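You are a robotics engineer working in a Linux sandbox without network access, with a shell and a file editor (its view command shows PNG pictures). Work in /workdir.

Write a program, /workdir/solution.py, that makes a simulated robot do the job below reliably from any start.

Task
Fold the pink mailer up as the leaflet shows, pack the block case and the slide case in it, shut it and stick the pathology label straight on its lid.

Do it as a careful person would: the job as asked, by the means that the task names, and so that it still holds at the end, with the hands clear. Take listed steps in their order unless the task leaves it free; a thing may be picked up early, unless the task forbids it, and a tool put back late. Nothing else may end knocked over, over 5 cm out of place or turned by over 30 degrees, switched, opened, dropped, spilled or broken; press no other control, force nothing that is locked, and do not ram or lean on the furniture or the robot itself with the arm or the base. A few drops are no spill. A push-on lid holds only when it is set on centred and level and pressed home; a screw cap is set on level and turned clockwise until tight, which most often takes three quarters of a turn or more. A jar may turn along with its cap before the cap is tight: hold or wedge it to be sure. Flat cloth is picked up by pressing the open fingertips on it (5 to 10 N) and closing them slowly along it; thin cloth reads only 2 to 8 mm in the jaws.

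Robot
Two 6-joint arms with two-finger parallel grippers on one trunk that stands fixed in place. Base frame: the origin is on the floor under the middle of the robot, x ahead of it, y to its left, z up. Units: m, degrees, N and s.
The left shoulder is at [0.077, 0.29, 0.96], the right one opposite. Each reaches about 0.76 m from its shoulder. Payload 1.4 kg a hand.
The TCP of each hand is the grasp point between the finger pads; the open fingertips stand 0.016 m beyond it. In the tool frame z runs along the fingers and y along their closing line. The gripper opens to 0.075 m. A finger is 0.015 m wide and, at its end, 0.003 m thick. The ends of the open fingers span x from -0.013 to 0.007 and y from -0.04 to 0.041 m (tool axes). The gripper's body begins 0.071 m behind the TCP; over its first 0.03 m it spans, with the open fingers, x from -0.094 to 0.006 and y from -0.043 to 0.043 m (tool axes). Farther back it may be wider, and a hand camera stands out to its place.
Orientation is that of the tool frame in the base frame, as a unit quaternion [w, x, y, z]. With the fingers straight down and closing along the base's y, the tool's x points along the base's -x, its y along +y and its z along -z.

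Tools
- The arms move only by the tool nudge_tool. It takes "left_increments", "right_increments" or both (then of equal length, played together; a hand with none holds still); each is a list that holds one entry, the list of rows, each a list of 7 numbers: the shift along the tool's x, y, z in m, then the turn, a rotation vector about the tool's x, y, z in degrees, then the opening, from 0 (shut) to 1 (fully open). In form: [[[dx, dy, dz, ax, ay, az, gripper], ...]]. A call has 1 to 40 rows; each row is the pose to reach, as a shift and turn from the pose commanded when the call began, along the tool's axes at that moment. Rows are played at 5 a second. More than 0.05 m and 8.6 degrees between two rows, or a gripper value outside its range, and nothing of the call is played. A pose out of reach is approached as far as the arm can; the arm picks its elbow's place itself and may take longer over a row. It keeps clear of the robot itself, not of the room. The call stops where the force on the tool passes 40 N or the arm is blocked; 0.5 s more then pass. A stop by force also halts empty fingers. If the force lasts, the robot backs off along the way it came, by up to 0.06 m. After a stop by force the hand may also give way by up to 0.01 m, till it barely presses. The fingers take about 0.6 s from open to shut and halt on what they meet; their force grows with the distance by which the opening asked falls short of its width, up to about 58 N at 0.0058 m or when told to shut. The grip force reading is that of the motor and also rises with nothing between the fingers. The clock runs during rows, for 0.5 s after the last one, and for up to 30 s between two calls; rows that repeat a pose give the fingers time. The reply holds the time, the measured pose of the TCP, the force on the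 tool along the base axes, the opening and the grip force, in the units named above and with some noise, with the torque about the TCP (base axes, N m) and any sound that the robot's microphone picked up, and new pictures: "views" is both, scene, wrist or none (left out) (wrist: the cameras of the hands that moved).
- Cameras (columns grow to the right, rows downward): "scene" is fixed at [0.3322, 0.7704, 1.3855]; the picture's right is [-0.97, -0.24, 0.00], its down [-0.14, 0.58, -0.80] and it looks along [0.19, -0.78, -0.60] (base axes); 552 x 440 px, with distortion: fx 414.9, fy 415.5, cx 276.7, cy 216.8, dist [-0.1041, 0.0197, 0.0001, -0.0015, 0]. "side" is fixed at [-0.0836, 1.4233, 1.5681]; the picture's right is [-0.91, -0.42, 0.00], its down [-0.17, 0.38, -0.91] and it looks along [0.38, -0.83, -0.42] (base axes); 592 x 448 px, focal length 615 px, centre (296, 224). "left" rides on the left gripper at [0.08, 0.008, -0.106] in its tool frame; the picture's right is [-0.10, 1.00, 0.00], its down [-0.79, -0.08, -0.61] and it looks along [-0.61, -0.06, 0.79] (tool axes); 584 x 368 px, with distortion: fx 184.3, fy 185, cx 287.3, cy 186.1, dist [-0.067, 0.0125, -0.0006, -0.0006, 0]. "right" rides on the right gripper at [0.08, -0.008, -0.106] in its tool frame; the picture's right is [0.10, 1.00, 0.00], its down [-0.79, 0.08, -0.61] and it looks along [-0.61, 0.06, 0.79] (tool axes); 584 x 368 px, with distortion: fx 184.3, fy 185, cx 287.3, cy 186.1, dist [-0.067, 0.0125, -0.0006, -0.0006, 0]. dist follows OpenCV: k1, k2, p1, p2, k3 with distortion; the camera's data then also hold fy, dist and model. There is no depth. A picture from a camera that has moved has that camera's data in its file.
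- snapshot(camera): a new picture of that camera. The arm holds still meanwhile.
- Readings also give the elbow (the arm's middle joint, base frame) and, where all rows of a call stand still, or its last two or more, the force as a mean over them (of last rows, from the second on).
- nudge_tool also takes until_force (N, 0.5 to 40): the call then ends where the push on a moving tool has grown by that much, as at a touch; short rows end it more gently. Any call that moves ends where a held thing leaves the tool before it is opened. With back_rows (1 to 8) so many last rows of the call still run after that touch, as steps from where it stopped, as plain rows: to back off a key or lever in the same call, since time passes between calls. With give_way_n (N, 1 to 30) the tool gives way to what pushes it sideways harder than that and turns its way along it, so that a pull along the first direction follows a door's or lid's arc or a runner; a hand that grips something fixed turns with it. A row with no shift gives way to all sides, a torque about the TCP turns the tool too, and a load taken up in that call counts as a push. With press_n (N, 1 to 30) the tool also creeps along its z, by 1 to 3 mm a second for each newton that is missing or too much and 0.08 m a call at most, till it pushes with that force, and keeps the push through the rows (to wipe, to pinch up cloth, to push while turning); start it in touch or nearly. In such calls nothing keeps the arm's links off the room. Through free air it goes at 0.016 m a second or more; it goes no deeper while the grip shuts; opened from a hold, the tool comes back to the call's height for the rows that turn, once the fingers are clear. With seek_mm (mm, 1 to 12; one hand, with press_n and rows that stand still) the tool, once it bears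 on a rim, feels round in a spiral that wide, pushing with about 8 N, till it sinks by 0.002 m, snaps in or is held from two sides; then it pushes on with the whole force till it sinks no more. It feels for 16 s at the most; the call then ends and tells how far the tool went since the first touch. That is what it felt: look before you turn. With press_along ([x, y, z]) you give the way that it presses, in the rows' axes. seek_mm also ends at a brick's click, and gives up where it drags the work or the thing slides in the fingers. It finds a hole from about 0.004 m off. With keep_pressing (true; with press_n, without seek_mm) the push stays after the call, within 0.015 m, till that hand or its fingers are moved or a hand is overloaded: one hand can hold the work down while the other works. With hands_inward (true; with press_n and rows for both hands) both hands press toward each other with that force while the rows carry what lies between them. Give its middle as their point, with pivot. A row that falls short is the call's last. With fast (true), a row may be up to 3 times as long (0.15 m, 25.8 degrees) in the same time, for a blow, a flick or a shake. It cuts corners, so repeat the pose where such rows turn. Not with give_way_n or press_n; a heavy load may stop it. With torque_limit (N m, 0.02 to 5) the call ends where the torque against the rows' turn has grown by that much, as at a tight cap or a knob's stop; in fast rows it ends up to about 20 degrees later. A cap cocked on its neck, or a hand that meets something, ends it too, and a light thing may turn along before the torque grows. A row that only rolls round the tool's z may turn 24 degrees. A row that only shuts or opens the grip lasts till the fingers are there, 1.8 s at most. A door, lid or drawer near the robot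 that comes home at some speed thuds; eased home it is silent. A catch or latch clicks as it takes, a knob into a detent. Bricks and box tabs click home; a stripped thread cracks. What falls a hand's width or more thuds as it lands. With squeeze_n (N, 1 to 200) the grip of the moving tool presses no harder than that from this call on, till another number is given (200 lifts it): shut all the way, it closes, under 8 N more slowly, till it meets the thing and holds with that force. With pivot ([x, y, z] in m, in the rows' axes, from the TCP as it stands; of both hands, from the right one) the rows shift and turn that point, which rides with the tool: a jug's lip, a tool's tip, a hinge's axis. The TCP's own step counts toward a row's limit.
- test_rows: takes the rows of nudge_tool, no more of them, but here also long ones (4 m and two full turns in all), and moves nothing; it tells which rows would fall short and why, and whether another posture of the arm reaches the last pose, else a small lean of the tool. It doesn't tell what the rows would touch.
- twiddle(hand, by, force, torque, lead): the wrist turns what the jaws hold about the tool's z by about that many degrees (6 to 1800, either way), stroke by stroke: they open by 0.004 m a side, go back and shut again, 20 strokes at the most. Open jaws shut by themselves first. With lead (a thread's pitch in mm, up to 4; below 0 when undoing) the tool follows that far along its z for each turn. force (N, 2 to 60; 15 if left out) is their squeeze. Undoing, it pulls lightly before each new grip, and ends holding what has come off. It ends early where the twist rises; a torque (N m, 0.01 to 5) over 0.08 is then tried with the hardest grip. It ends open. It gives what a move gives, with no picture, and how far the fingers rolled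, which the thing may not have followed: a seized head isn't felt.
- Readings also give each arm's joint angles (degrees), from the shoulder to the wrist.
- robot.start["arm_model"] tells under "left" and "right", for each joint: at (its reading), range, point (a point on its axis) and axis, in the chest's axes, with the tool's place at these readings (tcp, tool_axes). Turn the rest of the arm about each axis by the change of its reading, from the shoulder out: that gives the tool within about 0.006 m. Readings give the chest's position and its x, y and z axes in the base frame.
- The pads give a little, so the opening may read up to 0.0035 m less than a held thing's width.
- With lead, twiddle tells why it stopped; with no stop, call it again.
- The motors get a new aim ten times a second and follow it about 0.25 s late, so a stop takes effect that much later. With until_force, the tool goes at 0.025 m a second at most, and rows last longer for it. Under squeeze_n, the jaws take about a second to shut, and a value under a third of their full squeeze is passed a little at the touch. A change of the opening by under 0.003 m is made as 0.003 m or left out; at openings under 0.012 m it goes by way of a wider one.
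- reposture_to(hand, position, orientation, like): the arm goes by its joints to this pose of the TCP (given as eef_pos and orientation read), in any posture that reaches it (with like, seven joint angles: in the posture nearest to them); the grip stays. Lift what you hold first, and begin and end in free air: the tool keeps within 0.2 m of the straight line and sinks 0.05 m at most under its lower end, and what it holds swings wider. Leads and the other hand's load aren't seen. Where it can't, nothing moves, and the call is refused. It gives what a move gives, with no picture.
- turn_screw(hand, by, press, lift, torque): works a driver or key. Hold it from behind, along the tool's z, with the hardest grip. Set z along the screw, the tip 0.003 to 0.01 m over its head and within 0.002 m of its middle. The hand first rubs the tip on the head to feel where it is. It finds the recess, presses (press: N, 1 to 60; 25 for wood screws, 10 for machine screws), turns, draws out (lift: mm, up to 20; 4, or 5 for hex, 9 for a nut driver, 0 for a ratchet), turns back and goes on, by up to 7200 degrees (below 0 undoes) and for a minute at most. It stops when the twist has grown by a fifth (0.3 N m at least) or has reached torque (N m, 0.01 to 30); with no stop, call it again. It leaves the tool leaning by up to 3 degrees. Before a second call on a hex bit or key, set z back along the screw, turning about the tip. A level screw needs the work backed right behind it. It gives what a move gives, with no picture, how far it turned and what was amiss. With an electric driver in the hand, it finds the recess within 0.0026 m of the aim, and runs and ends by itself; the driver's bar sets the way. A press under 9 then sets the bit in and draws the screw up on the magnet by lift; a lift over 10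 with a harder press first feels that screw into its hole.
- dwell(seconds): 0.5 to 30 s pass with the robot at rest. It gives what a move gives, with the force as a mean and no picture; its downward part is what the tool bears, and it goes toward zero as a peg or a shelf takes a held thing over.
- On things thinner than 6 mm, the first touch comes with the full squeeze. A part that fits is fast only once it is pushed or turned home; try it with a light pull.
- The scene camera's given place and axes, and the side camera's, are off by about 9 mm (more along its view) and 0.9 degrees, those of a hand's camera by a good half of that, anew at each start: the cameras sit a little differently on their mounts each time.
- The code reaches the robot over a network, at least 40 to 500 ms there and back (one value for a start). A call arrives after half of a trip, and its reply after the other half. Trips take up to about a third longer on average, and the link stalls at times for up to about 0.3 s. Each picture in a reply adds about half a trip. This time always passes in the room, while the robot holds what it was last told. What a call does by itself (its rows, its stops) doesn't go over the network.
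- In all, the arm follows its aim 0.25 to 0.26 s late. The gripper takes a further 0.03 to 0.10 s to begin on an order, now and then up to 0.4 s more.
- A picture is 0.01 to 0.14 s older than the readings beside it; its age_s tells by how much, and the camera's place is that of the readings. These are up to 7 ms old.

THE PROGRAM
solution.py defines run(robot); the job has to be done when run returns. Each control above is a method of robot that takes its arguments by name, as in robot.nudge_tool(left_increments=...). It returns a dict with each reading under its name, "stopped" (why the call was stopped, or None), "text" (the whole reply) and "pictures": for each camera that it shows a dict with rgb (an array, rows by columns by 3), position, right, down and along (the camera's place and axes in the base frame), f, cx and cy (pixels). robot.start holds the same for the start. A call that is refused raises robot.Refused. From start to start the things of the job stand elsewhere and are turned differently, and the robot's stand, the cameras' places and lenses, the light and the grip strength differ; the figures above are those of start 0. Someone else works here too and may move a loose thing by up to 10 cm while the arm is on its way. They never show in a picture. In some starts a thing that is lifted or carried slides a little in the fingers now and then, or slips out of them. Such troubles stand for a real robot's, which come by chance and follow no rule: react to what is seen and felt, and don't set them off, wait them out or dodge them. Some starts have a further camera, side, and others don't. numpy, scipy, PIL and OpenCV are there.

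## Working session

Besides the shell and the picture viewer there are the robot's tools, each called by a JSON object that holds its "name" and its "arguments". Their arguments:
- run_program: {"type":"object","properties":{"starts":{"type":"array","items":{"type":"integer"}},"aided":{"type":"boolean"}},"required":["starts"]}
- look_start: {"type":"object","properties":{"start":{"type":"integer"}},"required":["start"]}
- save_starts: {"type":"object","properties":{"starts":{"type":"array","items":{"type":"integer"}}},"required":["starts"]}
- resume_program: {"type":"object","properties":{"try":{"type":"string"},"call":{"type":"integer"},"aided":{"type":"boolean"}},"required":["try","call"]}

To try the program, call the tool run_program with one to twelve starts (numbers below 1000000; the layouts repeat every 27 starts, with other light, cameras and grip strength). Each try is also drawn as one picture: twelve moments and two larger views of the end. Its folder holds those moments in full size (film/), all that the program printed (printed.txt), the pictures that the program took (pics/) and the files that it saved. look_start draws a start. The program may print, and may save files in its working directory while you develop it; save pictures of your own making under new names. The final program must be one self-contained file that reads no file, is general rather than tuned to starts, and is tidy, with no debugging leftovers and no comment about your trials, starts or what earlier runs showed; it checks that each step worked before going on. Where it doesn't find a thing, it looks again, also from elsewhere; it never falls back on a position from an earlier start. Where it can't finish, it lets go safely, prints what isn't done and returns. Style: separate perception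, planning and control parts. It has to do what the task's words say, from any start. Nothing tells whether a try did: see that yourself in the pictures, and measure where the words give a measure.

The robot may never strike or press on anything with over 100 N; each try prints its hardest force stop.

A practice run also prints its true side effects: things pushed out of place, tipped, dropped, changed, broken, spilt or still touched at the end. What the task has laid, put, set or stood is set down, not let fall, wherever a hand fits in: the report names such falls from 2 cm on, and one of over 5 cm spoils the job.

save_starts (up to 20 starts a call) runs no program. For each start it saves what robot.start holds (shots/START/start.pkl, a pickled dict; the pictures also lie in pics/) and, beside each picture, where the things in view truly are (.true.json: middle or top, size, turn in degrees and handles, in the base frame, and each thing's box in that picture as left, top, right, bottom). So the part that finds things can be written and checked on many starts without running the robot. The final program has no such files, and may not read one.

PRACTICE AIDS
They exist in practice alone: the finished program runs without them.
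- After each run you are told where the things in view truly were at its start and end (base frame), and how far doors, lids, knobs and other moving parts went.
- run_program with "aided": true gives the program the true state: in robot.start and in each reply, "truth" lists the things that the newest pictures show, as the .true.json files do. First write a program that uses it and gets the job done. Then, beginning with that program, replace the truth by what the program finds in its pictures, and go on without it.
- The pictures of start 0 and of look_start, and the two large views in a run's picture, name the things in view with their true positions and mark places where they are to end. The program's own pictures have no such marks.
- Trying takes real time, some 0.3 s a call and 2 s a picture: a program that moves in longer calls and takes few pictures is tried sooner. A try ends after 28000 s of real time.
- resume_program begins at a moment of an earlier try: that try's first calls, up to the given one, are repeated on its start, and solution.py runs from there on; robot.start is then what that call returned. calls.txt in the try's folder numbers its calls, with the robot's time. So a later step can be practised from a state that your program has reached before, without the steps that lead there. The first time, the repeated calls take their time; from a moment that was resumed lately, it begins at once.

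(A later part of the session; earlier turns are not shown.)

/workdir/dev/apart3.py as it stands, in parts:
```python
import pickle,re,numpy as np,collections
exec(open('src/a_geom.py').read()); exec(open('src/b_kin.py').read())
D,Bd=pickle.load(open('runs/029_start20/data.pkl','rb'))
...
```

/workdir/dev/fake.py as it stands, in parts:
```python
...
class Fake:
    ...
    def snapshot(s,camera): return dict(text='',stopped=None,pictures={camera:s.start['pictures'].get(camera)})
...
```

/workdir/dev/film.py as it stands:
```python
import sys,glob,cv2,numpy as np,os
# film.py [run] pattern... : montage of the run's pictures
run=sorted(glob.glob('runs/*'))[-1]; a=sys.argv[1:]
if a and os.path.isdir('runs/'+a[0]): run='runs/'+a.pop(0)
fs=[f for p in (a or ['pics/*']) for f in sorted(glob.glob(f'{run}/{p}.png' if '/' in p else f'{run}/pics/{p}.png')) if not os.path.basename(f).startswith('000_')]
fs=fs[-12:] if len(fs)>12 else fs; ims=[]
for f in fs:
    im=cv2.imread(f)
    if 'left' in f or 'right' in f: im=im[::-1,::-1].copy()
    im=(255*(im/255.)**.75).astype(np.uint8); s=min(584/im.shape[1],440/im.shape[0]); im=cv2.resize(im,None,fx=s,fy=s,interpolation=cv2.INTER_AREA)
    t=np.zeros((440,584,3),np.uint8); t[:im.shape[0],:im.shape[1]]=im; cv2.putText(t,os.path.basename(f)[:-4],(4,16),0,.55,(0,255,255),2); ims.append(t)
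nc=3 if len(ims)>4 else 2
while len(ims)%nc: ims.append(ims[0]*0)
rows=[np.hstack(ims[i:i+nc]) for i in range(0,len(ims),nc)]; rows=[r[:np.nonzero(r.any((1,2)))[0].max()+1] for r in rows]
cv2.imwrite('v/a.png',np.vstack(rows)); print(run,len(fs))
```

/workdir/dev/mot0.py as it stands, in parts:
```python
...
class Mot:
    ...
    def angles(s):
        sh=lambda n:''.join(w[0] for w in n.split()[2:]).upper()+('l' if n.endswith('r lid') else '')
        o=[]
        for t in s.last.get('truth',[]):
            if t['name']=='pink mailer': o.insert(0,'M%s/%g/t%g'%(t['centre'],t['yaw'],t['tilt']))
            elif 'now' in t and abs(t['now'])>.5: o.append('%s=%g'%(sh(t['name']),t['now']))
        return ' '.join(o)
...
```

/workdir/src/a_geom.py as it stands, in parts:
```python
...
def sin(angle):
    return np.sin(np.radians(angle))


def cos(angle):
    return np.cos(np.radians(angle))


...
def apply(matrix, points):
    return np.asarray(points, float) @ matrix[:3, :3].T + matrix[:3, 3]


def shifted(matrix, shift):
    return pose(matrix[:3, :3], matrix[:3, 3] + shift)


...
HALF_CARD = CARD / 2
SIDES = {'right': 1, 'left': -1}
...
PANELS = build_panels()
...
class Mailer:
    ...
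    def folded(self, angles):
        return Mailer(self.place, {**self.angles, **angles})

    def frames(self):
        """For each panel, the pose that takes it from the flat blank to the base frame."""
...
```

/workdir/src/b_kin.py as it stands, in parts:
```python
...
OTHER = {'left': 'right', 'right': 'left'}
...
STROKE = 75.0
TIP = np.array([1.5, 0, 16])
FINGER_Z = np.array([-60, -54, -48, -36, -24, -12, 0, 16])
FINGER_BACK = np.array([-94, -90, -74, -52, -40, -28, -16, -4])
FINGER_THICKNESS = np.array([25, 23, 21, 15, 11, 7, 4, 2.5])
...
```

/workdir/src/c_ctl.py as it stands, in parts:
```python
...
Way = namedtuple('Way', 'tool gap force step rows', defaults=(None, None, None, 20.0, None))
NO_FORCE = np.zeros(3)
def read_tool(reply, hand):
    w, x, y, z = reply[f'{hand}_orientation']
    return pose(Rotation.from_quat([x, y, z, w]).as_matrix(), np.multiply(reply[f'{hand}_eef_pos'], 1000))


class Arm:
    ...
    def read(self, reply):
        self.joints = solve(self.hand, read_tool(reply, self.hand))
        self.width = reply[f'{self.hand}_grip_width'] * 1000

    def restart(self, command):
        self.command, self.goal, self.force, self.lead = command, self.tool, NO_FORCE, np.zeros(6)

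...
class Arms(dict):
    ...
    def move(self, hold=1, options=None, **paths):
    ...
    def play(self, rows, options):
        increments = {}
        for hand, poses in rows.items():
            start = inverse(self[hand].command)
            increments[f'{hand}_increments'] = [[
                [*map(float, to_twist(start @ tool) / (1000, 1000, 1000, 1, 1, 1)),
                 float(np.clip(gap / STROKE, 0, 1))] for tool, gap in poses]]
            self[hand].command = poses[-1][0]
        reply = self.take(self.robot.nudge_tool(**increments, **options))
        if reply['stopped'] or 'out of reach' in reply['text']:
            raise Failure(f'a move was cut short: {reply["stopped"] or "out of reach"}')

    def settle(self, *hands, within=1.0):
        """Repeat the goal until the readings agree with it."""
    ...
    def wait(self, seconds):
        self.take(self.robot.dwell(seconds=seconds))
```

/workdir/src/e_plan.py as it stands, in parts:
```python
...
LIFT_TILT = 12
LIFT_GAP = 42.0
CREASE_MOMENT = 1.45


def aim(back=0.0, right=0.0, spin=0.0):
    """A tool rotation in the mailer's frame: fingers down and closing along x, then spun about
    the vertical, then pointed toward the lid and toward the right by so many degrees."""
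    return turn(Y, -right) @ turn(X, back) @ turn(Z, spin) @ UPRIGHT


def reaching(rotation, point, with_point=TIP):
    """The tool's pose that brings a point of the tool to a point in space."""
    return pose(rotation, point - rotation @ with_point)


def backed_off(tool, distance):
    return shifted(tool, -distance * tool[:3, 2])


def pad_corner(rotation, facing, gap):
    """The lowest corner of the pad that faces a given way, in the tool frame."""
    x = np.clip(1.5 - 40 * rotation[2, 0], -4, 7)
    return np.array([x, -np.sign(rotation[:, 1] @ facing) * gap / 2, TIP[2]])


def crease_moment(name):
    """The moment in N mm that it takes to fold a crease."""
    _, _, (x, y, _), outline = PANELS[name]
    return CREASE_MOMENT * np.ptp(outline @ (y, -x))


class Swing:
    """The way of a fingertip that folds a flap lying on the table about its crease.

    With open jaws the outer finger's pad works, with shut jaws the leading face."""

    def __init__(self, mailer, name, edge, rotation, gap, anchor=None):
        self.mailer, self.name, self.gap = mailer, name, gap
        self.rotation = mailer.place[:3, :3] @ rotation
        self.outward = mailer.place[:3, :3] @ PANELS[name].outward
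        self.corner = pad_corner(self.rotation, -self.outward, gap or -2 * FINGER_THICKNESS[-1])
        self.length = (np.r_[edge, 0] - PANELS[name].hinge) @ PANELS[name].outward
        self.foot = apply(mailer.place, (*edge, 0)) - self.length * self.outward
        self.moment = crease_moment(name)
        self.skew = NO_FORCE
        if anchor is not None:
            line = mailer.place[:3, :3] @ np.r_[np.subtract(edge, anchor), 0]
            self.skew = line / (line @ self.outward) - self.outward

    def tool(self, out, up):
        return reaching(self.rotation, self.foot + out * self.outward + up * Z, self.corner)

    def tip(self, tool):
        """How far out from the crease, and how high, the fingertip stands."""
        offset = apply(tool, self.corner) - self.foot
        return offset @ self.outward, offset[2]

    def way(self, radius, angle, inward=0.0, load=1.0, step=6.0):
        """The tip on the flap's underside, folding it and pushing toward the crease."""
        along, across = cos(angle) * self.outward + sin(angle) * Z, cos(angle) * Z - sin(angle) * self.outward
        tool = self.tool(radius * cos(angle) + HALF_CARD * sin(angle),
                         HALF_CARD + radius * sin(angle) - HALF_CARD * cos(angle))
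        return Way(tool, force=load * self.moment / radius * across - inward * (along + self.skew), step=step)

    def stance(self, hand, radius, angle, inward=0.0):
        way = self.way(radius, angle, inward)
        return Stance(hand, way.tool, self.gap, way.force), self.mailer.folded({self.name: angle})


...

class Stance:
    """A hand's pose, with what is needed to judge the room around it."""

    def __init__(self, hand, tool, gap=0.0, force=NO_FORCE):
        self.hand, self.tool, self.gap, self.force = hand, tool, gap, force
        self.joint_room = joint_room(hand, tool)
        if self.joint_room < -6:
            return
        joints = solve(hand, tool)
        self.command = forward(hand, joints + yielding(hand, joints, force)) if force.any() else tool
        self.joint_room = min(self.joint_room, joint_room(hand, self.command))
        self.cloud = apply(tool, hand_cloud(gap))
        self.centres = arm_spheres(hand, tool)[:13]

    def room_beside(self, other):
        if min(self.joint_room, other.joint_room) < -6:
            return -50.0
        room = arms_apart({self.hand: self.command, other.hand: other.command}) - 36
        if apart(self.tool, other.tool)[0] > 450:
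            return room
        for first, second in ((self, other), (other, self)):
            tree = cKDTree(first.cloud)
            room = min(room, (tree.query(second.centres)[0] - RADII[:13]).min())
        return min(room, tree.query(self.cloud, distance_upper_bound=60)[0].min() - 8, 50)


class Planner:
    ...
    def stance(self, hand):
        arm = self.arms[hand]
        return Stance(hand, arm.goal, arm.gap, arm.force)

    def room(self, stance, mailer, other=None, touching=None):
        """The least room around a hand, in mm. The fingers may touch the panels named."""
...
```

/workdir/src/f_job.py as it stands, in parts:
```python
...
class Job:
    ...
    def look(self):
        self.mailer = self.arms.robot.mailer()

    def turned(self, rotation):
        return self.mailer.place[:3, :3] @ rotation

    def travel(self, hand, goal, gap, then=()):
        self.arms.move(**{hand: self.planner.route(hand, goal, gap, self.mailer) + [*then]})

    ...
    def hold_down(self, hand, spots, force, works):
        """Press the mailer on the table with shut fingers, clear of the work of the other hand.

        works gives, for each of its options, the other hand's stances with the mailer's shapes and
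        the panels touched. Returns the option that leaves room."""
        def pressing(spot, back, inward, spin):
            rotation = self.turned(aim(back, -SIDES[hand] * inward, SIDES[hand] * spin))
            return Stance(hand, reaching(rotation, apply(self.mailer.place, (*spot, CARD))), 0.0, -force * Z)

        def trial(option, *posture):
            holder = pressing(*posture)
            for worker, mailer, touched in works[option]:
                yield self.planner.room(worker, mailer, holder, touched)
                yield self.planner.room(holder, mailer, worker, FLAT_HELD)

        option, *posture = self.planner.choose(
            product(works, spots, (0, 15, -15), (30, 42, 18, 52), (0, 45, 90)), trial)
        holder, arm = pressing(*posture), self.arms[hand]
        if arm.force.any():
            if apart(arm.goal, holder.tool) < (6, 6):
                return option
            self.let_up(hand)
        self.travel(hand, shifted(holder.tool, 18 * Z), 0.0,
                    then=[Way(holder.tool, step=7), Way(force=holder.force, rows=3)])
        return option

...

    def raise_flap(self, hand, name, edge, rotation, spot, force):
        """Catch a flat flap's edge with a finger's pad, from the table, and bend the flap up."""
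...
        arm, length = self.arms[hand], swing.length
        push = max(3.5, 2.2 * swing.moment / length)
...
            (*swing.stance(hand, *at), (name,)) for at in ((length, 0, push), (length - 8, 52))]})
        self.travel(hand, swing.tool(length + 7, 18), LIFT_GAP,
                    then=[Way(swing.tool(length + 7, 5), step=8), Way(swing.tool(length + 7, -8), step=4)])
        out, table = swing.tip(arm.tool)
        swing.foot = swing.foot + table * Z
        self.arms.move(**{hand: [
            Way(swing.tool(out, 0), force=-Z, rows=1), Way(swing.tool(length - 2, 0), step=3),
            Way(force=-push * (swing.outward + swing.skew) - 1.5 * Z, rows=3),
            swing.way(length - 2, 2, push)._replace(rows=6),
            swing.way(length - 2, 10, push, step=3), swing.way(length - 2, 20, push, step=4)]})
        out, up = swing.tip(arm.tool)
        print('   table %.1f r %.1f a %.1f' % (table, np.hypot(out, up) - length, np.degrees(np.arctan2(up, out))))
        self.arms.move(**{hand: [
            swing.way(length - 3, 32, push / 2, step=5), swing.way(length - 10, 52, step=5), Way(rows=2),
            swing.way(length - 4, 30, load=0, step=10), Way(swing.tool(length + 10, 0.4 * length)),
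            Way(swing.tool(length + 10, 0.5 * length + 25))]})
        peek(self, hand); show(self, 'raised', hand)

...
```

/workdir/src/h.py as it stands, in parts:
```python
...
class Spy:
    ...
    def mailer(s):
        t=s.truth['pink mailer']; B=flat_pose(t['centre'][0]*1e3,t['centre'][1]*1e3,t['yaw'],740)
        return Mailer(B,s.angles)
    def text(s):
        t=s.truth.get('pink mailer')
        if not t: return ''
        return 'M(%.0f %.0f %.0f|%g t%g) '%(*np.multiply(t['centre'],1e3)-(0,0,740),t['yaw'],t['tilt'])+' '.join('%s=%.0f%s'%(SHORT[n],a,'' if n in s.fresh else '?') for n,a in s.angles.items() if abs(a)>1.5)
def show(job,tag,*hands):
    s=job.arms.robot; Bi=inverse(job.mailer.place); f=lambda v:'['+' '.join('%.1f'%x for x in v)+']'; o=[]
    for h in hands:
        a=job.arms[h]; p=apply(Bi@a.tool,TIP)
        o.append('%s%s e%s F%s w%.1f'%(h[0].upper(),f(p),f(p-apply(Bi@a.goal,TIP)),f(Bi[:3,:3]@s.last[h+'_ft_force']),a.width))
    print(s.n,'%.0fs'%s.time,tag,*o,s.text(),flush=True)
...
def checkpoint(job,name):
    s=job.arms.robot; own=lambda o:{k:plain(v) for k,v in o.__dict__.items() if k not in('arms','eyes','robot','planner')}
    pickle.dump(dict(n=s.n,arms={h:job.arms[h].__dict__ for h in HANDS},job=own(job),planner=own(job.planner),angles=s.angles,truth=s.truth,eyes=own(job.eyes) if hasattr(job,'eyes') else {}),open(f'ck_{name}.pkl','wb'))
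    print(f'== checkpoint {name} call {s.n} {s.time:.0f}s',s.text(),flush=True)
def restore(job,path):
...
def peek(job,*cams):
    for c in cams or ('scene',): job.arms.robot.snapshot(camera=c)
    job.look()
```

```bash
cd /workdir; cat > dev/m1.py <<'E'
def catch(job,hand,name,edge,rotation,spot,force,push,down,top=13):
    self=job; swing = Swing(self.mailer, name, edge, rotation, LIFT_GAP, spot)
    arm, length = self.arms[hand], swing.length
    self.hold_down(OTHER[hand], [spot], force, {None: [(*swing.stance(hand, *at), (name,)) for at in ((length, 0, push), (length-2, 15, push))]})
    self.travel(hand, swing.tool(length + 7, 18), LIFT_GAP, then=[Way(swing.tool(length + 7, 5), step=8), Way(swing.tool(length + 7, 0),force=-down*Z, rows=3)])
    out, table = swing.tip(arm.tool); swing.foot = swing.foot + table * Z; log=['table %.1f out %.1f'%(table,out-length)]
    def note(tag):
        o,u=swing.tip(arm.tool); F=np.array(job.arms.robot.last[hand+'_ft_force']); log.append('%s r%.1f u%.1f F%.0f,%.0f'%(tag,np.hypot(o,u)-length,u,F@swing.outward,F[2]))
    line=swing.outward+swing.skew
    self.arms.move(**{hand:[Way(swing.tool(length,0),force=-down*(Z+.7*line),rows=3),Way(force=-down*Z-push*line,rows=3)]}); note('push')
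    self.arms.move(**{hand:[swing.way(length,1,push,load=.3)._replace(rows=3),swing.way(length,5,push)._replace(rows=3)]}); note('5')
    self.arms.move(**{hand:[swing.way(length,top,push,step=3)]}); note('top')
    job.arms.robot.snapshot(camera='scene')
    print(name,push,down,' | '.join(log),job.arms.robot.text(),flush=True)
    self.arms.move(**{hand:[Way(swing.tool(length+3,6),force=NO_FORCE,rows=3),Way(swing.tool(length+14,22))]})
    job.look()
def run(robot):
    job=Job(Spy(robot)); restore(job,'019_start20/ck_slid')
    for push,down in((8,3),(8,5),(11,4),(11,6),(8,4)):
        catch(job,'right','front',(66,-114.5),aim(12,0,90),(10,20),18,push,down)
E
./mk dev/m1.py; AP=45 timeout 200 python3 dev/fake.py 20
```

```text
   choose 12 [None, (10, 20), 0, 52, 0] (1, array([114., 121.,  20.,  15.,  12.,  26.,  18.]))
front 8 3 table -0.0 out 7.0 | push r-0.0 u0.0 F-0,0 | 5 r0.1 u5.5 F-0,0 | top r0.3 u14.2 F-0,0 M(408 65 2|-90 t0) 
   choose 12 [None, (10, 20), 0, 52, 0] (1, array([114., 121.,  20.,  15.,  12.,  26.,  18.]))
front 8 5 table -0.0 out 7.0 | push r-0.0 u0.0 F-0,0 | 5 r0.1 u5.5 F-0,0 | top r0.3 u14.2 F-0,0 M(408 65 2|-90 t0) 
   choose 9 [None, (10, 20), 0, 52, 0] (2, array([161., 103.,  20.,  85.,  40.,  33.,   9.]))
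   !! arms apart 40
   !! arms apart 40
front 11 4 table -0.0 out 7.0 | push r-0.0 u0.0 F-0,0 | 5 r0.1 u5.5 F-0,0 | top r0.3 u14.2 F-0,0 M(408 65 2|-90 t0) 
   choose 9 [None, (10, 20), 0, 52, 0] (2, array([161., 103.,  20.,  85.,  40.,  33.,   9.]))
   !! arms apart 40
   !! arms apart 40
front 11 6 table -0.0 out 7.0 | push r-0.0 u0.0 F-0,0 | 5 r0.1 u5.5 F-0,0 | top r0.3 u14.2 F-0,0 M(408 65 2|-90 t0) 
   choose 12 [None, (10, 20), 0, 52, 0] (1, array([114., 121.,  20.,  15.,  12.,  26.,  18.]))
front 8 4 table -0.0 out 7.0 | push r-0.0 u0.0 F-0,0 | 5 r0.1 u5.5 F-0,0 | top r0.3 u14.2 F-0,0 M(408 65 2|-90 t0) 
```

{"name": "resume_program", "arguments": {"try": "019_start20", "call": 9, "aided": true}}

```text
start 20: the program ran to its end; ended at 90 s after 35 calls; force stops 0; side effects: post box is still touched; picture: runs/032_start20/film.png
truly, at the start (base frame, m): pink mailer middle [0.389, 0.033, 0.741], turned -87.0 degrees; block case middle [0.563, -0.236, 0.758], turned -87.0 degrees; pink mailer inside top [0.393, 0.034, 0.743], turned -87.0 degrees; slide case middle [0.491, -0.24, 0.757], turned -87.0 degrees; pathology label middle [0.664, -0.231, 0.823], turned -87.0 degrees; pink mailer front wall middle [0.306, 0.029, 0.741], turned to 0.0 degrees (shut 90.0, open 0.0); pink mailer left front ear middle [0.303, 0.132, 0.741], turned to -0.0 degrees (shut 90.0, open 0.0); pink mailer right front ear middle [0.312, -0.073, 0.741], turned to -0.0 degrees (shut 90.0, open 0.0); pink mailer left outer wall middle [0.384, 0.148, 0.741], turned to -0.0 degrees (shut 90.0, open 0.0); pink mailer right outer wall middle [0.395, -0.081, 0.741], turned to -0.0 degrees (shut 90.0, open 0.0); pink mailer right inner wall middle [0.398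, -0.15, 0.741], turned to -0.0 degrees (shut 90.0, open 0.0); pink mailer left wall top middle [0.382, 0.183, 0.741], turned to -0.0 degrees (shut 90.0, open 0.0); pink mailer right wall top middle [0.396, -0.116, 0.741], turned to -0.0 degrees (shut 90.0, open 0.0); pink mailer back wall middle [0.472, 0.037, 0.741], turned to -0.0 degrees (shut 90.0, open 0.0); pink mailer left inner wall middle [0.38, 0.217, 0.741], turned to -0.0 degrees (shut 90.0, open 0.0); pink mailer left back ear middle [0.466, 0.14, 0.741], turned to 0.0 degrees (shut 90.0, open 0.0)
truly, at the end (base frame, m): pink mailer middle [0.43, 0.071, 0.741], turned -87.0 degrees; block case middle [0.563, -0.236, 0.758], turned -87.0 degrees; pink mailer inside top [0.434, 0.072, 0.743], turned -87.0 degrees; slide case middle [0.491, -0.24, 0.757], turned -87.0 degrees; pathology label middle [0.664, -0.231, 0.823], turned -87.0 degrees; pink mailer right front ear middle [0.353, -0.035, 0.742], turned to 0.1 degrees (shut 90.0, open 0.0); pink mailer back wall middle [0.513, 0.075, 0.742], turned to 0.0 degrees (shut 90.0, open 0.0); pink mailer front wall middle [0.347, 0.068, 0.742], turned to 0.9 degrees (shut 90.0, open 0.0); pink mailer left outer wall middle [0.424, 0.186, 0.742], turned to 0.1 degrees (shut 90.0, open 0.0); pink mailer left back ear middle [0.506, 0.178, 0.742], turned to 0.1 degrees (shut 90.0, open 0.0); pink mailer right outer wall middle [0.435, -0.043, 0.742], turned to 0.2 degrees (shut 90.0, open 0.0); pink mailer right back ear middle [0.516, -0.027, 0.742], turned to 0.1 degrees (shut 90.0, open 0.0); pink mailer left front ear middle [0.343, 0.17, 0.742], turned to 0.2 degrees (shut 90.0, open 0.0); pink mailer right wall top middle [0.437, -0.078, 0.742],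 turned to 0.1 degrees (shut 90.0, open 0.0); pink mailer lid middle [0.594, 0.079, 0.742], turned to -0.0 degrees (shut 90.0, open 0.0); pink mailer left wall top middle [0.423, 0.221, 0.742], turned to 0.0 degrees (shut 90.0, open 0.0)
truly, parts that move: pink mailer front wall turns from 90 (shut) to 0 (open) degrees: 0 at the start, 0 to 8.3 on the way, 0.9 at the end; pink mailer left front ear turns from 90 (shut) to 0 (open) degrees: -0 at the start, -0 to 0.2 on the way, 0.2 at the end; pink mailer right front ear turns from 90 (shut) to 0 (open) degrees: -0 at the start, -0 to 0.1 on the way, 0.1 at the end; pink mailer left outer wall turns from 90 (shut) to 0 (open) degrees: -0 at the start, -0 to 0.1 on the way, 0.1 at the end; pink mailer right outer wall turns from 90 (shut) to 0 (open) degrees: -0 at the start, -0 to 0.2 on the way, 0.2 at the end; pink mailer right inner wall turns from 90 (shut) to 0 (open) degrees: -0 at the start, -0 to -0 on the way, -0 at the end; pink mailer left wall top turns from 90 (shut) to 0 (open) degrees: -0 at the start, -0 to -0 on the way, 0 at the end; pink mailer right wall top turns from 90 (shut) to 0 (open) degrees: -0 at the start, -0 to 0.1 on the way, 0.1 at the end
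   choose 12 [None, (10, 20), 0, 52, 0] (1, array([114., 121.,  20.,  15.,  12.,  26.,  18.]))
front 8 3 table -0.9 out 11.6 | push r-3.5 u0.4 F8,3 | 5 r-5.0 u4.5 F7,-2 | top r-5.0 u10.2 F8,-2 M(408 65 1|-90 t0) F=8
   choose 12 [None, (10, 20), 0, 52, 0] (1, array([114., 121.,  20.,  15.,  12.,  26.,  18.]))
front 8 5 table -1.3 out 10.7 | push r-4.0 u0.6 F6,5 | 5 r-5.3 u6.1 F7,-1 | top r-5.4 u10.9 F7,-3 M(409 65 1|-90 t0) F=8
   choose 9 [None, (10, 20), 0, 52, 0] (2, array([161., 104.,  20.,  85.,  40.,  33.,   9.]))
front 11 4 table -1.1 out 11.6 | push r-5.6 u0.8 F10,4 | 5 r-17.4 u44.0 F1,-0 | top r-16.8 u44.5 F-0,-2 M(418 67 1|-89 t0) 
   choose 8 [None, (10, 20), 0, 52, 0] (2, array([160., 110.,  20.,  85.,  40.,  33.,   8.]))
front 11 6 table -1.7 out 10.2 | push r-4.9 u1.2 F9,5 | 5 r-18.0 u43.3 F0,-0 | top r-15.1 u45.9 F0,-1 M(425 70 1|-88 t0) 
   choose 12 [None, (10, 20), 0, 52, 0] (1, array([115., 133.,  20.,  15.,  12.,  26.,  16.]))
front 8 4 table -1.5 out 11.6 | push r-6.0 u0.7 F6,4 | 5 r-25.8 u36.8 F-0,-1 | top r-23.9 u39.0 F-1,-0 M(430 71 1|-87 t0)
```

```bash
cd /workdir
python3 - <<'E'
s=open('src/e_plan.py').read()
a=s.index('def pad_corner'); b=s.index('def crease_moment')
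s=s[:a]+'''def finger_point(rotation, facing, gap, depth=0.0):
    """The point of the tool, so far up the fingers, that meets a flap first when moved a given way.

    With open jaws it lies on the trailing finger's pad, with shut jaws on the leading side."""
    z = TIP[2] - depth
    back, thickness = np.interp(z, FINGER_Z, FINGER_BACK), np.interp(z, FINGER_Z, FINGER_THICKNESS)
    along, across = facing @ rotation[:, :2]
    y = -np.sign(across) * gap / 2 if gap else np.clip(20 * across, -thickness, thickness)
    return np.array([np.clip(TIP[0] + 40 * along, back, 7), y, z])


'''+s[b:]
a=s.index('class Swing'); b=s.index('class Stance')
s=s[:a]+'''class Swing:
    """The way of a finger that folds a flap about its crease from behind."""

    def __init__(self, mailer, name, spot, rotation, gap=0.0, depth=0.0, anchor=None):
        parent, hinge, outward, _ = PANELS[name]
        frame = mailer.frames()[parent]
        self.mailer, self.name, self.gap, self.depth = mailer, name, gap, depth
        self.rotation = mailer.place[:3, :3] @ rotation
        self.outward, self.up = frame[:3, :3] @ outward, frame[:3, 2]
        self.length = (np.r_[spot, 0] - hinge) @ outward
        self.foot = apply(frame, (*spot, 0)) - self.length * self.outward
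        self.moment = crease_moment(name)
        line = outward if anchor is None else np.r_[np.subtract(spot, anchor), 0]
        self.skew = frame[:3, :3] @ (line / (line @ outward) - outward)

    def tool(self, out, up, facing=None):
        point = finger_point(self.rotation, -self.outward if facing is None else facing, self.gap, self.depth)
        return reaching(self.rotation, self.foot + out * self.outward + up * self.up, point)

    def tip(self, tool):
        """How far out from the crease, and how high, the finger stands."""
        offset = apply(tool, finger_point(self.rotation, -self.outward, self.gap, self.depth)) - self.foot
        return offset @ self.outward, offset @ self.up

    def way(self, radius, angle, inward=0.0, load=1.0, step=7.0):
        """The finger behind the flap, folding it and pushing toward the crease."""
        along = cos(angle) * self.outward + sin(angle) * self.up
        across = cos(angle) * self.up - sin(angle) * self.outward
        tool = self.tool(radius * cos(angle) + HALF_CARD * sin(angle),
                         HALF_CARD + radius * sin(angle) - HALF_CARD * cos(angle), None if self.gap else across)
        return Way(tool, self.gap, load * self.moment / radius * across - inward * (along + self.skew), step)

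    def scene(self, radius, angle, inward=0.0):
        return Scene(self.way(radius, angle, inward), self.mailer.folded({self.name: angle}), (self.name,))


'''+s[b:]
s=s.replace("CREASE_MOMENT = 1.45\n","""CREASE_MOMENT = 1.45

# A moment of some work: the hand's place, the mailer's shape and the panels that are touched.
Scene = namedtuple('Scene', 'way mailer touched')
""")
open('src/e_plan.py','w').write(s)
s=open('src/f_job.py').read()
s=s.replace("""        works gives, for each of its options, the other hand's stances with the mailer's shapes and
        the panels touched. Returns the option that leaves room.\"\"\"
""","""        works gives the scenes of that work for each of its options. Returns one that leaves room.\"\"\"
        stances = {option: [Stance(OTHER[hand], *scene.way[:3]) for scene in scenes]
                   for option, scenes in works.items()}

""")
s=s.replace("for worker, mailer, touched in works[option]:","for worker, (_, mailer, touched) in zip(stances[option], works[option]):")
s=s[:s.index('    def raise_flap')]+'''    def catch(self, hand, swing, push):
        """Take a flat flap's edge on a finger's pad, from the table, and start the flap upward."""
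        arm, length, line = self.arms[hand], swing.length, swing.outward + swing.skew
        self.travel(hand, swing.tool(length + 6, 18), swing.gap, then=[
            Way(swing.tool(length + 6, 5), step=8), Way(swing.tool(length + 6, 0), force=-3 * Z, rows=3)])
        table = swing.tip(arm.tool)[1]
        swing.foot = swing.foot + table * Z
        self.arms.move(**{hand: [Way(swing.tool(length, 0), force=-3 * Z - 2 * line, rows=3),
                                 Way(force=-3 * Z - push * line, rows=3)]})
        edge = swing.tip(arm.tool)[0]
        self.arms.move(**{hand: [swing.way(length, 1, push, load=0.3)._replace(rows=3),
                                 swing.way(length, 6, push)._replace(rows=3), swing.way(length, 22, push, step=3.5)]})
        out, up = swing.tip(arm.tool)
        print('   catch', swing.name, 'table %.1f edge %.1f r %.1f a %.1f' % (table, edge - length, np.hypot(out, up) - length, np.degrees(np.arctan2(up, out))))

    def pinch_way(self, mailer, name, spot, rotation, force=NO_FORCE, step=8):
        return Way(reaching(self.turned(rotation), mailer.point(name, *spot), PAD), 0.0, force, step)

    def raise_front(self, hand='left'):
        """Take a front ear up from the table and raise the front wall by it."""
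        sign, ear = SIDES[hand], f'{hand} front ear'
        anchor, spot = (-45 * sign, -30), (116 * sign, -85)
        swing = Swing(self.mailer, ear, (128.3 * sign, -85), aim(0, -sign * LIFT_TILT), LIFT_GAP, anchor=anchor)
        scenes = []
        for wall, flap in [(a, 90) for a in (0, 20, 40, 60, 80)] + [(82, a) for a in (65, 40, 15, -6)]:
            shape = self.mailer.folded({'front': wall, ear: flap})
            pull = self.turned(np.array([0, sin(wall + 50), cos(wall + 50)])) * 4.5 * (wall > 0)
            scenes.append(Scene(self.pinch_way(shape, ear, spot, aim(0, 0, sign * (flap - 90)), pull), shape, (ear,)))
        self.hold_down(OTHER[hand], [anchor], 18, {None: [swing.scene(swing.length, 0, 6), *scenes[::4]]})
        self.catch(hand, swing, 6)
        grasp = scenes[0].way.tool
        self.arms.move(**{hand: [swing.way(46, 36, 3), swing.way(40, 55), swing.way(32, 75),
                                 Way(grasp, 8.0, NO_FORCE, rows=5)]})
        peek(self, hand); show(self, 'around', hand)
        self.arms.move(options={'squeeze_n': 14}, **{hand: [Way(gap=0.0, rows=1), Way(rows=3)]})
        show(self, 'pinched', hand)
        self.arms.move(**{hand: [scene.way for scene in scenes[1:5]]})
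        peek(self, hand); show(self, 'raised', hand)
        self.arms.move(**{hand: [scene.way for scene in scenes[5:]]})
        peek(self, hand); show(self, 'flattened', hand)
        self.arms.move(**{hand: [Way(gap=40.0, force=NO_FORCE, rows=3), Way(shifted(self.arms[hand].goal, 45 * Z))]})
        peek(self, hand); show(self, 'free', hand)

    def push_over(self, hand, swings, spots, radius, angle, seconds, force=16):
        """Fold a raised flap so far beyond square that it springs back to about square."""
        start = self.mailer.angles[swings[0].name]
        swing = self.hold_down(OTHER[hand], spots, force, {swing: [
            swing.scene(radius, a) for a in (angle, 100, max(start, 60))] for swing in swings})
        outside, low = swing.length * cos(start) + 12, max(radius * sin(start) - 8, 6)
        self.travel(hand, swing.tool(outside, swing.length * sin(start) + 15), 0.0, then=[
            Way(swing.tool(outside, low), step=10),
            *(swing.way(radius, a) for a in np.linspace(start + 8, angle, 8))])
        peek(self, hand); show(self, 'folded', hand)
        self.arms.wait(seconds)
        back = [swing.way(radius, a, step=10, load=load) for a, load in ((135, 0.6), (105, 0.2), (72, 0))]
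        self.arms.move(**{hand: back + [Way(shifted(back[-1].tool, 35 * Z))]})
        peek(self, hand); show(self, 'released', hand)

    def set_front(self, hand='left'):
        sign = SIDES[hand]
        swings = [Swing(self.mailer, 'front', (52 * sign, -114.5), aim(back, -10 * sign, 90 * sign)) for back in (25, 15)]
        self.push_over(hand, swings, [(-55 * sign, 30)], 49, 155, 6)
'''
open('src/f_job.py','w').write(s)
s=open('src/b_kin.py').read()
s=s.replace("TIP = np.array([1.5, 0, 16])\n","TIP, PAD = np.array([1.5, 0, 16]), np.array([0, 0, 9])\n")
open('src/b_kin.py','w').write(s)
E
cat > dev/m1.py <<'E'
def run(robot):
    job=Job(Spy(robot)); restore(job,'019_start20/ck_slid')
    job.raise_front(); checkpoint(job,'raised')
    job.set_front(); checkpoint(job,'front')
E
./mk dev/m1.py; AP=45 timeout 200 python3 dev/fake.py 20
```

```text
   choose 19 [None, (45, -30), 0, 30, 0] (6, array([ 19., 122.,  20., 103.,  40.,  58.,  50.]))
   catch left front ear table -0.0 edge 0.0 r 0.6 a 21.9
15 18s around L[-80.0 -86.5 30.5] e[-0.0 -0.0 0.0] F[-1.1 -0.3 0.4] w8.0 M(408 65 2|-90 t0) 
16 20s pinched L[-80.0 -86.5 30.5] e[-0.0 -0.0 0.0] F[-1.1 -0.3 0.4] w2.0 M(408 65 2|-90 t0) 
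18 23s raised L[-80.0 -23.4 33.7] e[0.0 0.0 0.0] F[-1.1 -0.3 0.4] w2.0 M(408 65 2|-90 t0) 
20 27s flattened L[-114.3 -59.7 27.2] e[-0.0 0.0 -0.0] F[-1.1 -0.3 0.4] w2.0 M(408 65 2|-90 t0) 
22 30s free L[-114.3 -59.7 72.2] e[-0.0 -0.0 0.0] F[-1.1 -0.3 0.4] w40.0 M(408 65 2|-90 t0) 
== checkpoint raised call 22 30s M(408 65 2|-90 t0) 
   choose 20 [(55, 30), 0, 30, 0] (0, array([143.,  84.,  20.,  73.,  40.,  60.,  36.]))
27 46s folded L[-46.6 -7.8 24.5] e[0.0 -0.0 -0.0] F[-1.1 -0.3 0.4] w2.0 M(408 65 2|-90 t0) 
30 55s released L[-53.9 -70.3 81.2] e[-0.0 -0.0 -0.0] F[-1.1 -0.3 0.4] w2.0 M(408 65 2|-90 t0) 
== checkpoint front call 30 55s M(408 65 2|-90 t0) 
```

{"name": "resume_program", "arguments": {"try": "019_start20", "call": 9, "aided": true}}

```text
start 20: the program crashed; ended at 41 s after 7 calls; force stops 0; side effects: post box is still touched; picture: runs/033_start20/film.png
truly, at the start (base frame, m): pink mailer middle [0.389, 0.033, 0.741], turned -87.0 degrees; block case middle [0.563, -0.236, 0.758], turned -87.0 degrees; pink mailer inside top [0.393, 0.034, 0.743], turned -87.0 degrees; slide case middle [0.491, -0.24, 0.757], turned -87.0 degrees; pathology label middle [0.664, -0.231, 0.823], turned -87.0 degrees; pink mailer front wall middle [0.306, 0.029, 0.741], turned to 0.0 degrees (shut 90.0, open 0.0); pink mailer left front ear middle [0.303, 0.132, 0.741], turned to -0.0 degrees (shut 90.0, open 0.0); pink mailer right front ear middle [0.312, -0.073, 0.741], turned to -0.0 degrees (shut 90.0, open 0.0); pink mailer left outer wall middle [0.384, 0.148, 0.741], turned to -0.0 degrees (shut 90.0, open 0.0); pink mailer right outer wall middle [0.395, -0.081, 0.741], turned to -0.0 degrees (shut 90.0, open 0.0); pink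 mailer right inner wall middle [0.398, -0.15, 0.741], turned to -0.0 degrees (shut 90.0, open 0.0); pink mailer left wall top middle [0.382, 0.183, 0.741], turned to -0.0 degrees (shut 90.0, open 0.0); pink mailer right wall top middle [0.396, -0.116, 0.741], turned to -0.0 degrees (shut 90.0, open 0.0); pink mailer back wall middle [0.472, 0.037, 0.741], turned to -0.0 degrees (shut 90.0, open 0.0); pink mailer left inner wall middle [0.38, 0.217, 0.741], turned to -0.0 degrees (shut 90.0, open 0.0); pink mailer left back ear middle [0.466, 0.14, 0.741], turned to 0.0 degrees (shut 90.0, open 0.0)
truly, at the end (base frame, m): pink mailer middle [0.408, 0.065, 0.741], turned -90.0 degrees; block case middle [0.563, -0.236, 0.758], turned -87.0 degrees; pink mailer inside top [0.412, 0.065, 0.743], turned -90.0 degrees; slide case middle [0.491, -0.24, 0.757], turned -87.0 degrees; pathology label middle [0.664, -0.231, 0.823], turned -87.0 degrees; pink mailer left front ear middle [0.327, 0.164, 0.754], turned to 33.0 degrees (shut 90.0, open 0.0); pink mailer right outer wall middle [0.407, -0.05, 0.742], turned to 0.0 degrees (shut 90.0, open 0.0); pink mailer right front ear middle [0.325, -0.037, 0.742], turned to 0.0 degrees (shut 90.0, open 0.0); pink mailer front wall middle [0.325, 0.066, 0.742], turned to 0.0 degrees (shut 90.0, open 0.0); pink mailer right wall top middle [0.407, -0.085, 0.742], turned to 0.0 degrees (shut 90.0, open 0.0); pink mailer left outer wall middle [0.408, 0.18, 0.742], turned to 0.0 degrees (shut 90.0, open 0.0); pink mailer left wall top middle [0.409, 0.215, 0.742], turned to 0.0 degrees (shut 90.0, open 0.0); pink mailer right back ear middle [0.488, -0.038, 0.742], turned to 0.0 degrees (shut 90.0, open 0.0); pink mailer back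 wall middle [0.491, 0.064, 0.742], turned to 0.0 degrees (shut 90.0, open 0.0); pink mailer right inner wall middle [0.406, -0.119, 0.742], turned to -0.0 degrees (shut 90.0, open 0.0); pink mailer left inner wall middle [0.409, 0.249, 0.742], turned to -0.0 degrees (shut 90.0, open 0.0)
truly, parts that move: pink mailer front wall turns from 90 (shut) to 0 (open) degrees: 0 at the start, 0 to 0.2 on the way, 0 at the end; pink mailer left front ear turns from 90 (shut) to 0 (open) degrees: -0 at the start, -0 to 54.5 on the way, 33 at the end; pink mailer right front ear turns from 90 (shut) to 0 (open) degrees: -0 at the start, -0 to -0 on the way, 0 at the end; pink mailer left outer wall turns from 90 (shut) to 0 (open) degrees: -0 at the start, -0 to -0 on the way, 0 at the end; pink mailer right outer wall turns from 90 (shut) to 0 (open) degrees: -0 at the start, -0 to -0 on the way, 0 at the end; pink mailer right inner wall turns from 90 (shut) to 0 (open) degrees: -0 at the start, -0 to -0 on the way, -0 at the end; pink mailer left wall top turns from 90 (shut) to 0 (open) degrees: -0 at the start, -0 to -0 on the way, 0 at the end; pink mailer right wall top turns from 90 (shut) to 0 (open) degrees: -0 at the start, -0 to -0 on the way, 0 at the end
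   choose 19 [None, (45, -30), 0, 30, 0] (6, array([ 19., 122.,  20., 103.,  40.,  58.,  50.]))
   catch left front ear table -2.4 edge -2.9 r -2.4 a 18.9
15 38s around L[-102.3 -85.9 36.4] e[-22.3 0.6 5.9] F[-5.7 -0.3 4.7] w8.3 M(408 65 1|-90 t0) LFE=54
   >> 16 stopped in row 4 (left hand): the held thing left the tool; the commanded pose is now the measured one
Traceback (most recent call last):
  File "solution.py", line 862, in run
    job.raise_front(); checkpoint(job,'raised')
    ~~~~~~~~~~~~~~~^^
  File "solution.py", line 770, in raise_front
    self.arms.move(options={'squeeze_n': 14}, **{hand: [Way(gap=0.0, rows=1), Way(rows=3)]})
    ~~~~~~~~~~~~~~^^^^^^^^^^^^^^^^^^^^^^^^^^^^^^^^^^^^^^^^^^^^^^^^^^^^^^^^^^^^^^^^^^^^^^^^^^
  File "solution.py", line 430, in move
    self.play({hand: rows[hand][first:first + 40] for hand in rows}, options or {})
    ~~~~~~~~~^^^^^^^^^^^^^^^^^^^^^^^^^^^^^^^^^^^^^^^^^^^^^^^^^^^^^^^^^^^^^^^^^^^^^^
  File "solution.py", line 442, in play
    raise Failure(f'a move was cut short: {reply["stopped"] or "out of reach"}')
<run_path>.Failure: a move was cut short: stopped in row 4 (left hand): the held thing left the tool; the commanded pose is now the measured one
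```

```bash
cd /workdir; python3 dev/film.py 'pics/*' 'film/*' >/dev/null; ls runs/033*/pics runs/033*/film; python3 - <<'E'
import cv2,glob
f=sorted(glob.glob('/workdir/runs/033*/pics/*left.png'))[-1]; im=cv2.imread(f)[::-1,::-1][20:220,170:430]
cv2.imwrite('/workdir/v/a.png',cv2.resize((255*(im/255.)**.6).astype('uint8'),None,fx=3.5,fy=3.5,interpolation=cv2.INTER_CUBIC))
E
```

```text
runs/033_start20/film:
00_20s.png
01_20s.png
02_21s.png
03_21s.png
04_29s.png
05_29s.png
06_35s.png
07_35s.png
08_40s.png
09_40s.png
10_41s.png
11_41s.png

runs/033_start20/pics:
014_scene.json
014_scene.png
022_left.json
022_left.png
```

View /workdir/v/a.png

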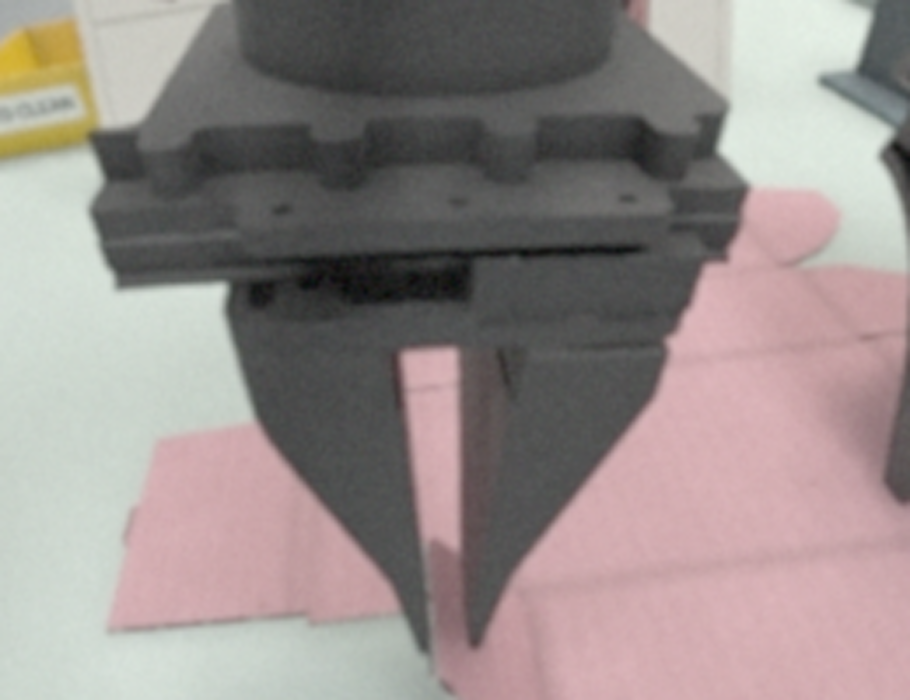

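```bash
cd /workdir
python3 - <<'E'
s=open('src/e_plan.py').read()
a=s.index('class Swing'); b=s.index('class Stance')
s=s[:a]+'''class Swing:
    """The way of a finger that folds a flap about its crease from behind."""

    def __init__(self, mailer, name, spot, rotation, gap=0.0, anchor=None):
        parent, hinge, outward, _ = PANELS[name]
        frame = mailer.frames()[parent]
        self.mailer, self.name, self.gap = mailer, name, gap
        self.rotation = mailer.place[:3, :3] @ rotation
        self.outward, self.up = frame[:3, :3] @ outward, frame[:3, 2]
        self.length = (np.r_[spot, 0] - hinge) @ outward
        self.foot = apply(frame, (*spot, 0)) - self.length * self.outward
        self.moment = crease_moment(name)
        line = outward if anchor is None else np.r_[np.subtract(spot, anchor), 0]
        self.skew = frame[:3, :3] @ (line / (line @ outward) - outward)

    def tool(self, out, up, depth=0.0, facing=None):
        point = finger_point(self.rotation, -self.outward if facing is None else facing, self.gap, depth)
        return reaching(self.rotation, self.foot + out * self.outward + up * self.up, point)

    def tip(self, tool):
        """How far out from the crease, and how high, the fingertip stands."""
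        offset = apply(tool, finger_point(self.rotation, -self.outward, self.gap)) - self.foot
        return offset @ self.outward, offset @ self.up

    def way(self, angle, radius=None, depth=0.0, inward=0.0, load=1.0, step=7.0):
        """The finger, so far up from its tip, behind the flap: folding it and pushing toward the crease."""
        radius = radius or self.length
        along = cos(angle) * self.outward + sin(angle) * self.up
        across = cos(angle) * self.up - sin(angle) * self.outward
        tool = self.tool(radius * cos(angle) + HALF_CARD * sin(angle),
                         HALF_CARD + radius * sin(angle) - HALF_CARD * cos(angle),
                         depth, None if self.gap else across)
        return Way(tool, self.gap, load * self.moment / radius * across - inward * (along + self.skew), step)

    def rolling(self, angle, depth, **options):
        """Like way, but so that nothing slides: the flap's edge rests so far up the finger
        until the flap has passed the finger's slope, and from there on the tip pushes."""
        slope = np.degrees(np.arctan2(-self.rotation[:, 2] @ self.up, -self.rotation[:, 2] @ self.outward))
        if angle < slope:
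            return self.way(angle, depth=depth, inward=2 * (1 - angle / slope), **options)
        return self.way(angle, self.length - depth, **options)

    def scene(self, way, angle):
        return Scene(way, self.mailer.folded({self.name: angle}), (self.name,))


'''+s[b:]
open('src/e_plan.py','w').write(s)
s=open('src/f_job.py').read()
s=s.replace("""[swing.way(length, 1, push, load=0.3)._replace(rows=3),
                                 swing.way(length, 6, push)._replace(rows=3), swing.way(length, 22, push, step=3.5)]})""",
"""[swing.way(1, inward=push, load=0.3)._replace(rows=3),
                                 swing.way(6, inward=push)._replace(rows=3), swing.way(22, inward=push, step=3.5)]})""")
s=s.replace("""np.degrees(np.arctan2(up, out))))
""","""np.degrees(np.arctan2(up, out))))
        return [swing.way(40, inward=push * 0.7), swing.way(58, inward=push / 2), swing.way(40, load=0),
                Way(swing.tool(length + 4, length * sin(22)), force=NO_FORCE, step=9), Way(swing.tool(length + 6, 4), step=9)]
""")
s=s.replace("swing.scene(swing.length, 0, 6)","swing.scene(swing.way(0, inward=6), 0)")
s=s.replace("""        self.catch(hand, swing, 6)
        grasp = scenes[0].way.tool
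        self.arms.move(**{hand: [swing.way(46, 36, 3), swing.way(40, 55), swing.way(32, 75),
                                 Way(grasp, 8.0, NO_FORCE, rows=5)]})
""","""        self.arms.move(**{hand: self.catch(hand, swing, 6)})
        peek(self, hand); show(self, 'lifted', hand)
        self.arms.move(**{hand: [*(swing.rolling(a, 18) for a in (26, 44, 62, 80)),
                                 Way(scenes[0].way.tool, 8.0, NO_FORCE, rows=5)]})
""")
s=s[:s.index('    def push_over')]+'''    def push_over(self, hand, swings, spots, depth, angle, seconds, force=16):
        """Fold a raised flap so far beyond square that it springs back to about square."""
        start = self.mailer.angles[swings[0].name]
        swing = self.hold_down(OTHER[hand], spots, force, {swing: [
            swing.scene(swing.rolling(a, depth), a) for a in (angle, 100, start)] for swing in swings})
        behind = shifted(swing.rolling(start, depth).tool, 12 * swing.outward)
        self.travel(hand, backed_off(behind, depth + 15), 0.0, then=[
            Way(behind, step=10), *(swing.rolling(a, depth) for a in np.linspace(start, angle, 9))])
        peek(self, hand); show(self, 'folded', hand)
        self.arms.wait(seconds)
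        back = [swing.rolling(a, depth, step=10, load=load) for a, load in ((135, 0.6), (105, 0.2), (76, 0))]
        self.arms.move(**{hand: back + [Way(backed_off(back[-1].tool, 35))]})
        peek(self, hand); show(self, 'released', hand)

    def set_front(self, hand='left'):
        sign = SIDES[hand]
        swings = [Swing(self.mailer, 'front', (52 * sign, -114.5), aim(back, -10 * sign, 90 * sign)) for back in (15, 5)]
        self.push_over(hand, swings, [(-55 * sign, 30)], 16, 155, 6)
'''
open('src/f_job.py','w').write(s)
s=open('src/c_ctl.py').read()
s=s.replace("""        if reply['stopped'] or 'out of reach' in reply['text']:
""","""        if reply['stopped'] or 'out of reach' in reply['text']:
            for hand in rows:
                self[hand].restart(read_tool(reply, hand))
""")
open('src/c_ctl.py','w').write(s)
E
./mk dev/m1.py; AP=45 timeout 200 python3 dev/fake.py 20
```

```text
   choose 19 [None, (45, -30), 0, 30, 0] (6, array([ 19., 122.,  20., 103.,  40.,  58.,  50.]))
   catch left front ear table -0.0 edge 0.0 r 0.6 a 21.9
15 18s lifted L[-113.8 -85.0 8.4] e[-0.0 0.0 0.0] F[-1.1 -0.3 0.4] w42.0 M(408 65 2|-90 t0) 
17 23s around L[-80.0 -86.5 30.5] e[0.0 -0.0 0.0] F[-1.1 -0.3 0.4] w8.0 M(408 65 2|-90 t0) 
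18 24s pinched L[-80.0 -86.5 30.5] e[0.0 -0.0 0.0] F[-1.1 -0.3 0.4] w2.0 M(408 65 2|-90 t0) 
20 28s raised L[-80.0 -23.4 33.7] e[0.0 0.0 0.0] F[-1.1 -0.3 0.4] w2.0 M(408 65 2|-90 t0) 
22 32s flattened L[-114.3 -59.7 27.2] e[-0.0 0.0 -0.0] F[-1.1 -0.3 0.4] w2.0 M(408 65 2|-90 t0) 
24 34s free L[-114.3 -59.7 72.2] e[-0.0 -0.0 0.0] F[-1.1 -0.3 0.4] w40.0 M(408 65 2|-90 t0) 
== checkpoint raised call 24 34s M(408 65 2|-90 t0) 
   choose 20 [(55, 30), 0, 30, 0] (0, array([168., 113.,  20.,  83.,  40.,  60.,  29.]))
29 52s folded L[-46.5 -12.0 23.0] e[-0.0 -0.0 -0.0] F[-1.1 -0.3 0.4] w2.0 M(408 65 2|-90 t0) 
32 61s released L[-59.4 -75.8 79.1] e[0.0 0.0 -0.0] F[-1.1 -0.3 0.4] w2.0 M(408 65 2|-90 t0) 
== checkpoint front call 32 61s M(408 65 2|-90 t0) 
```

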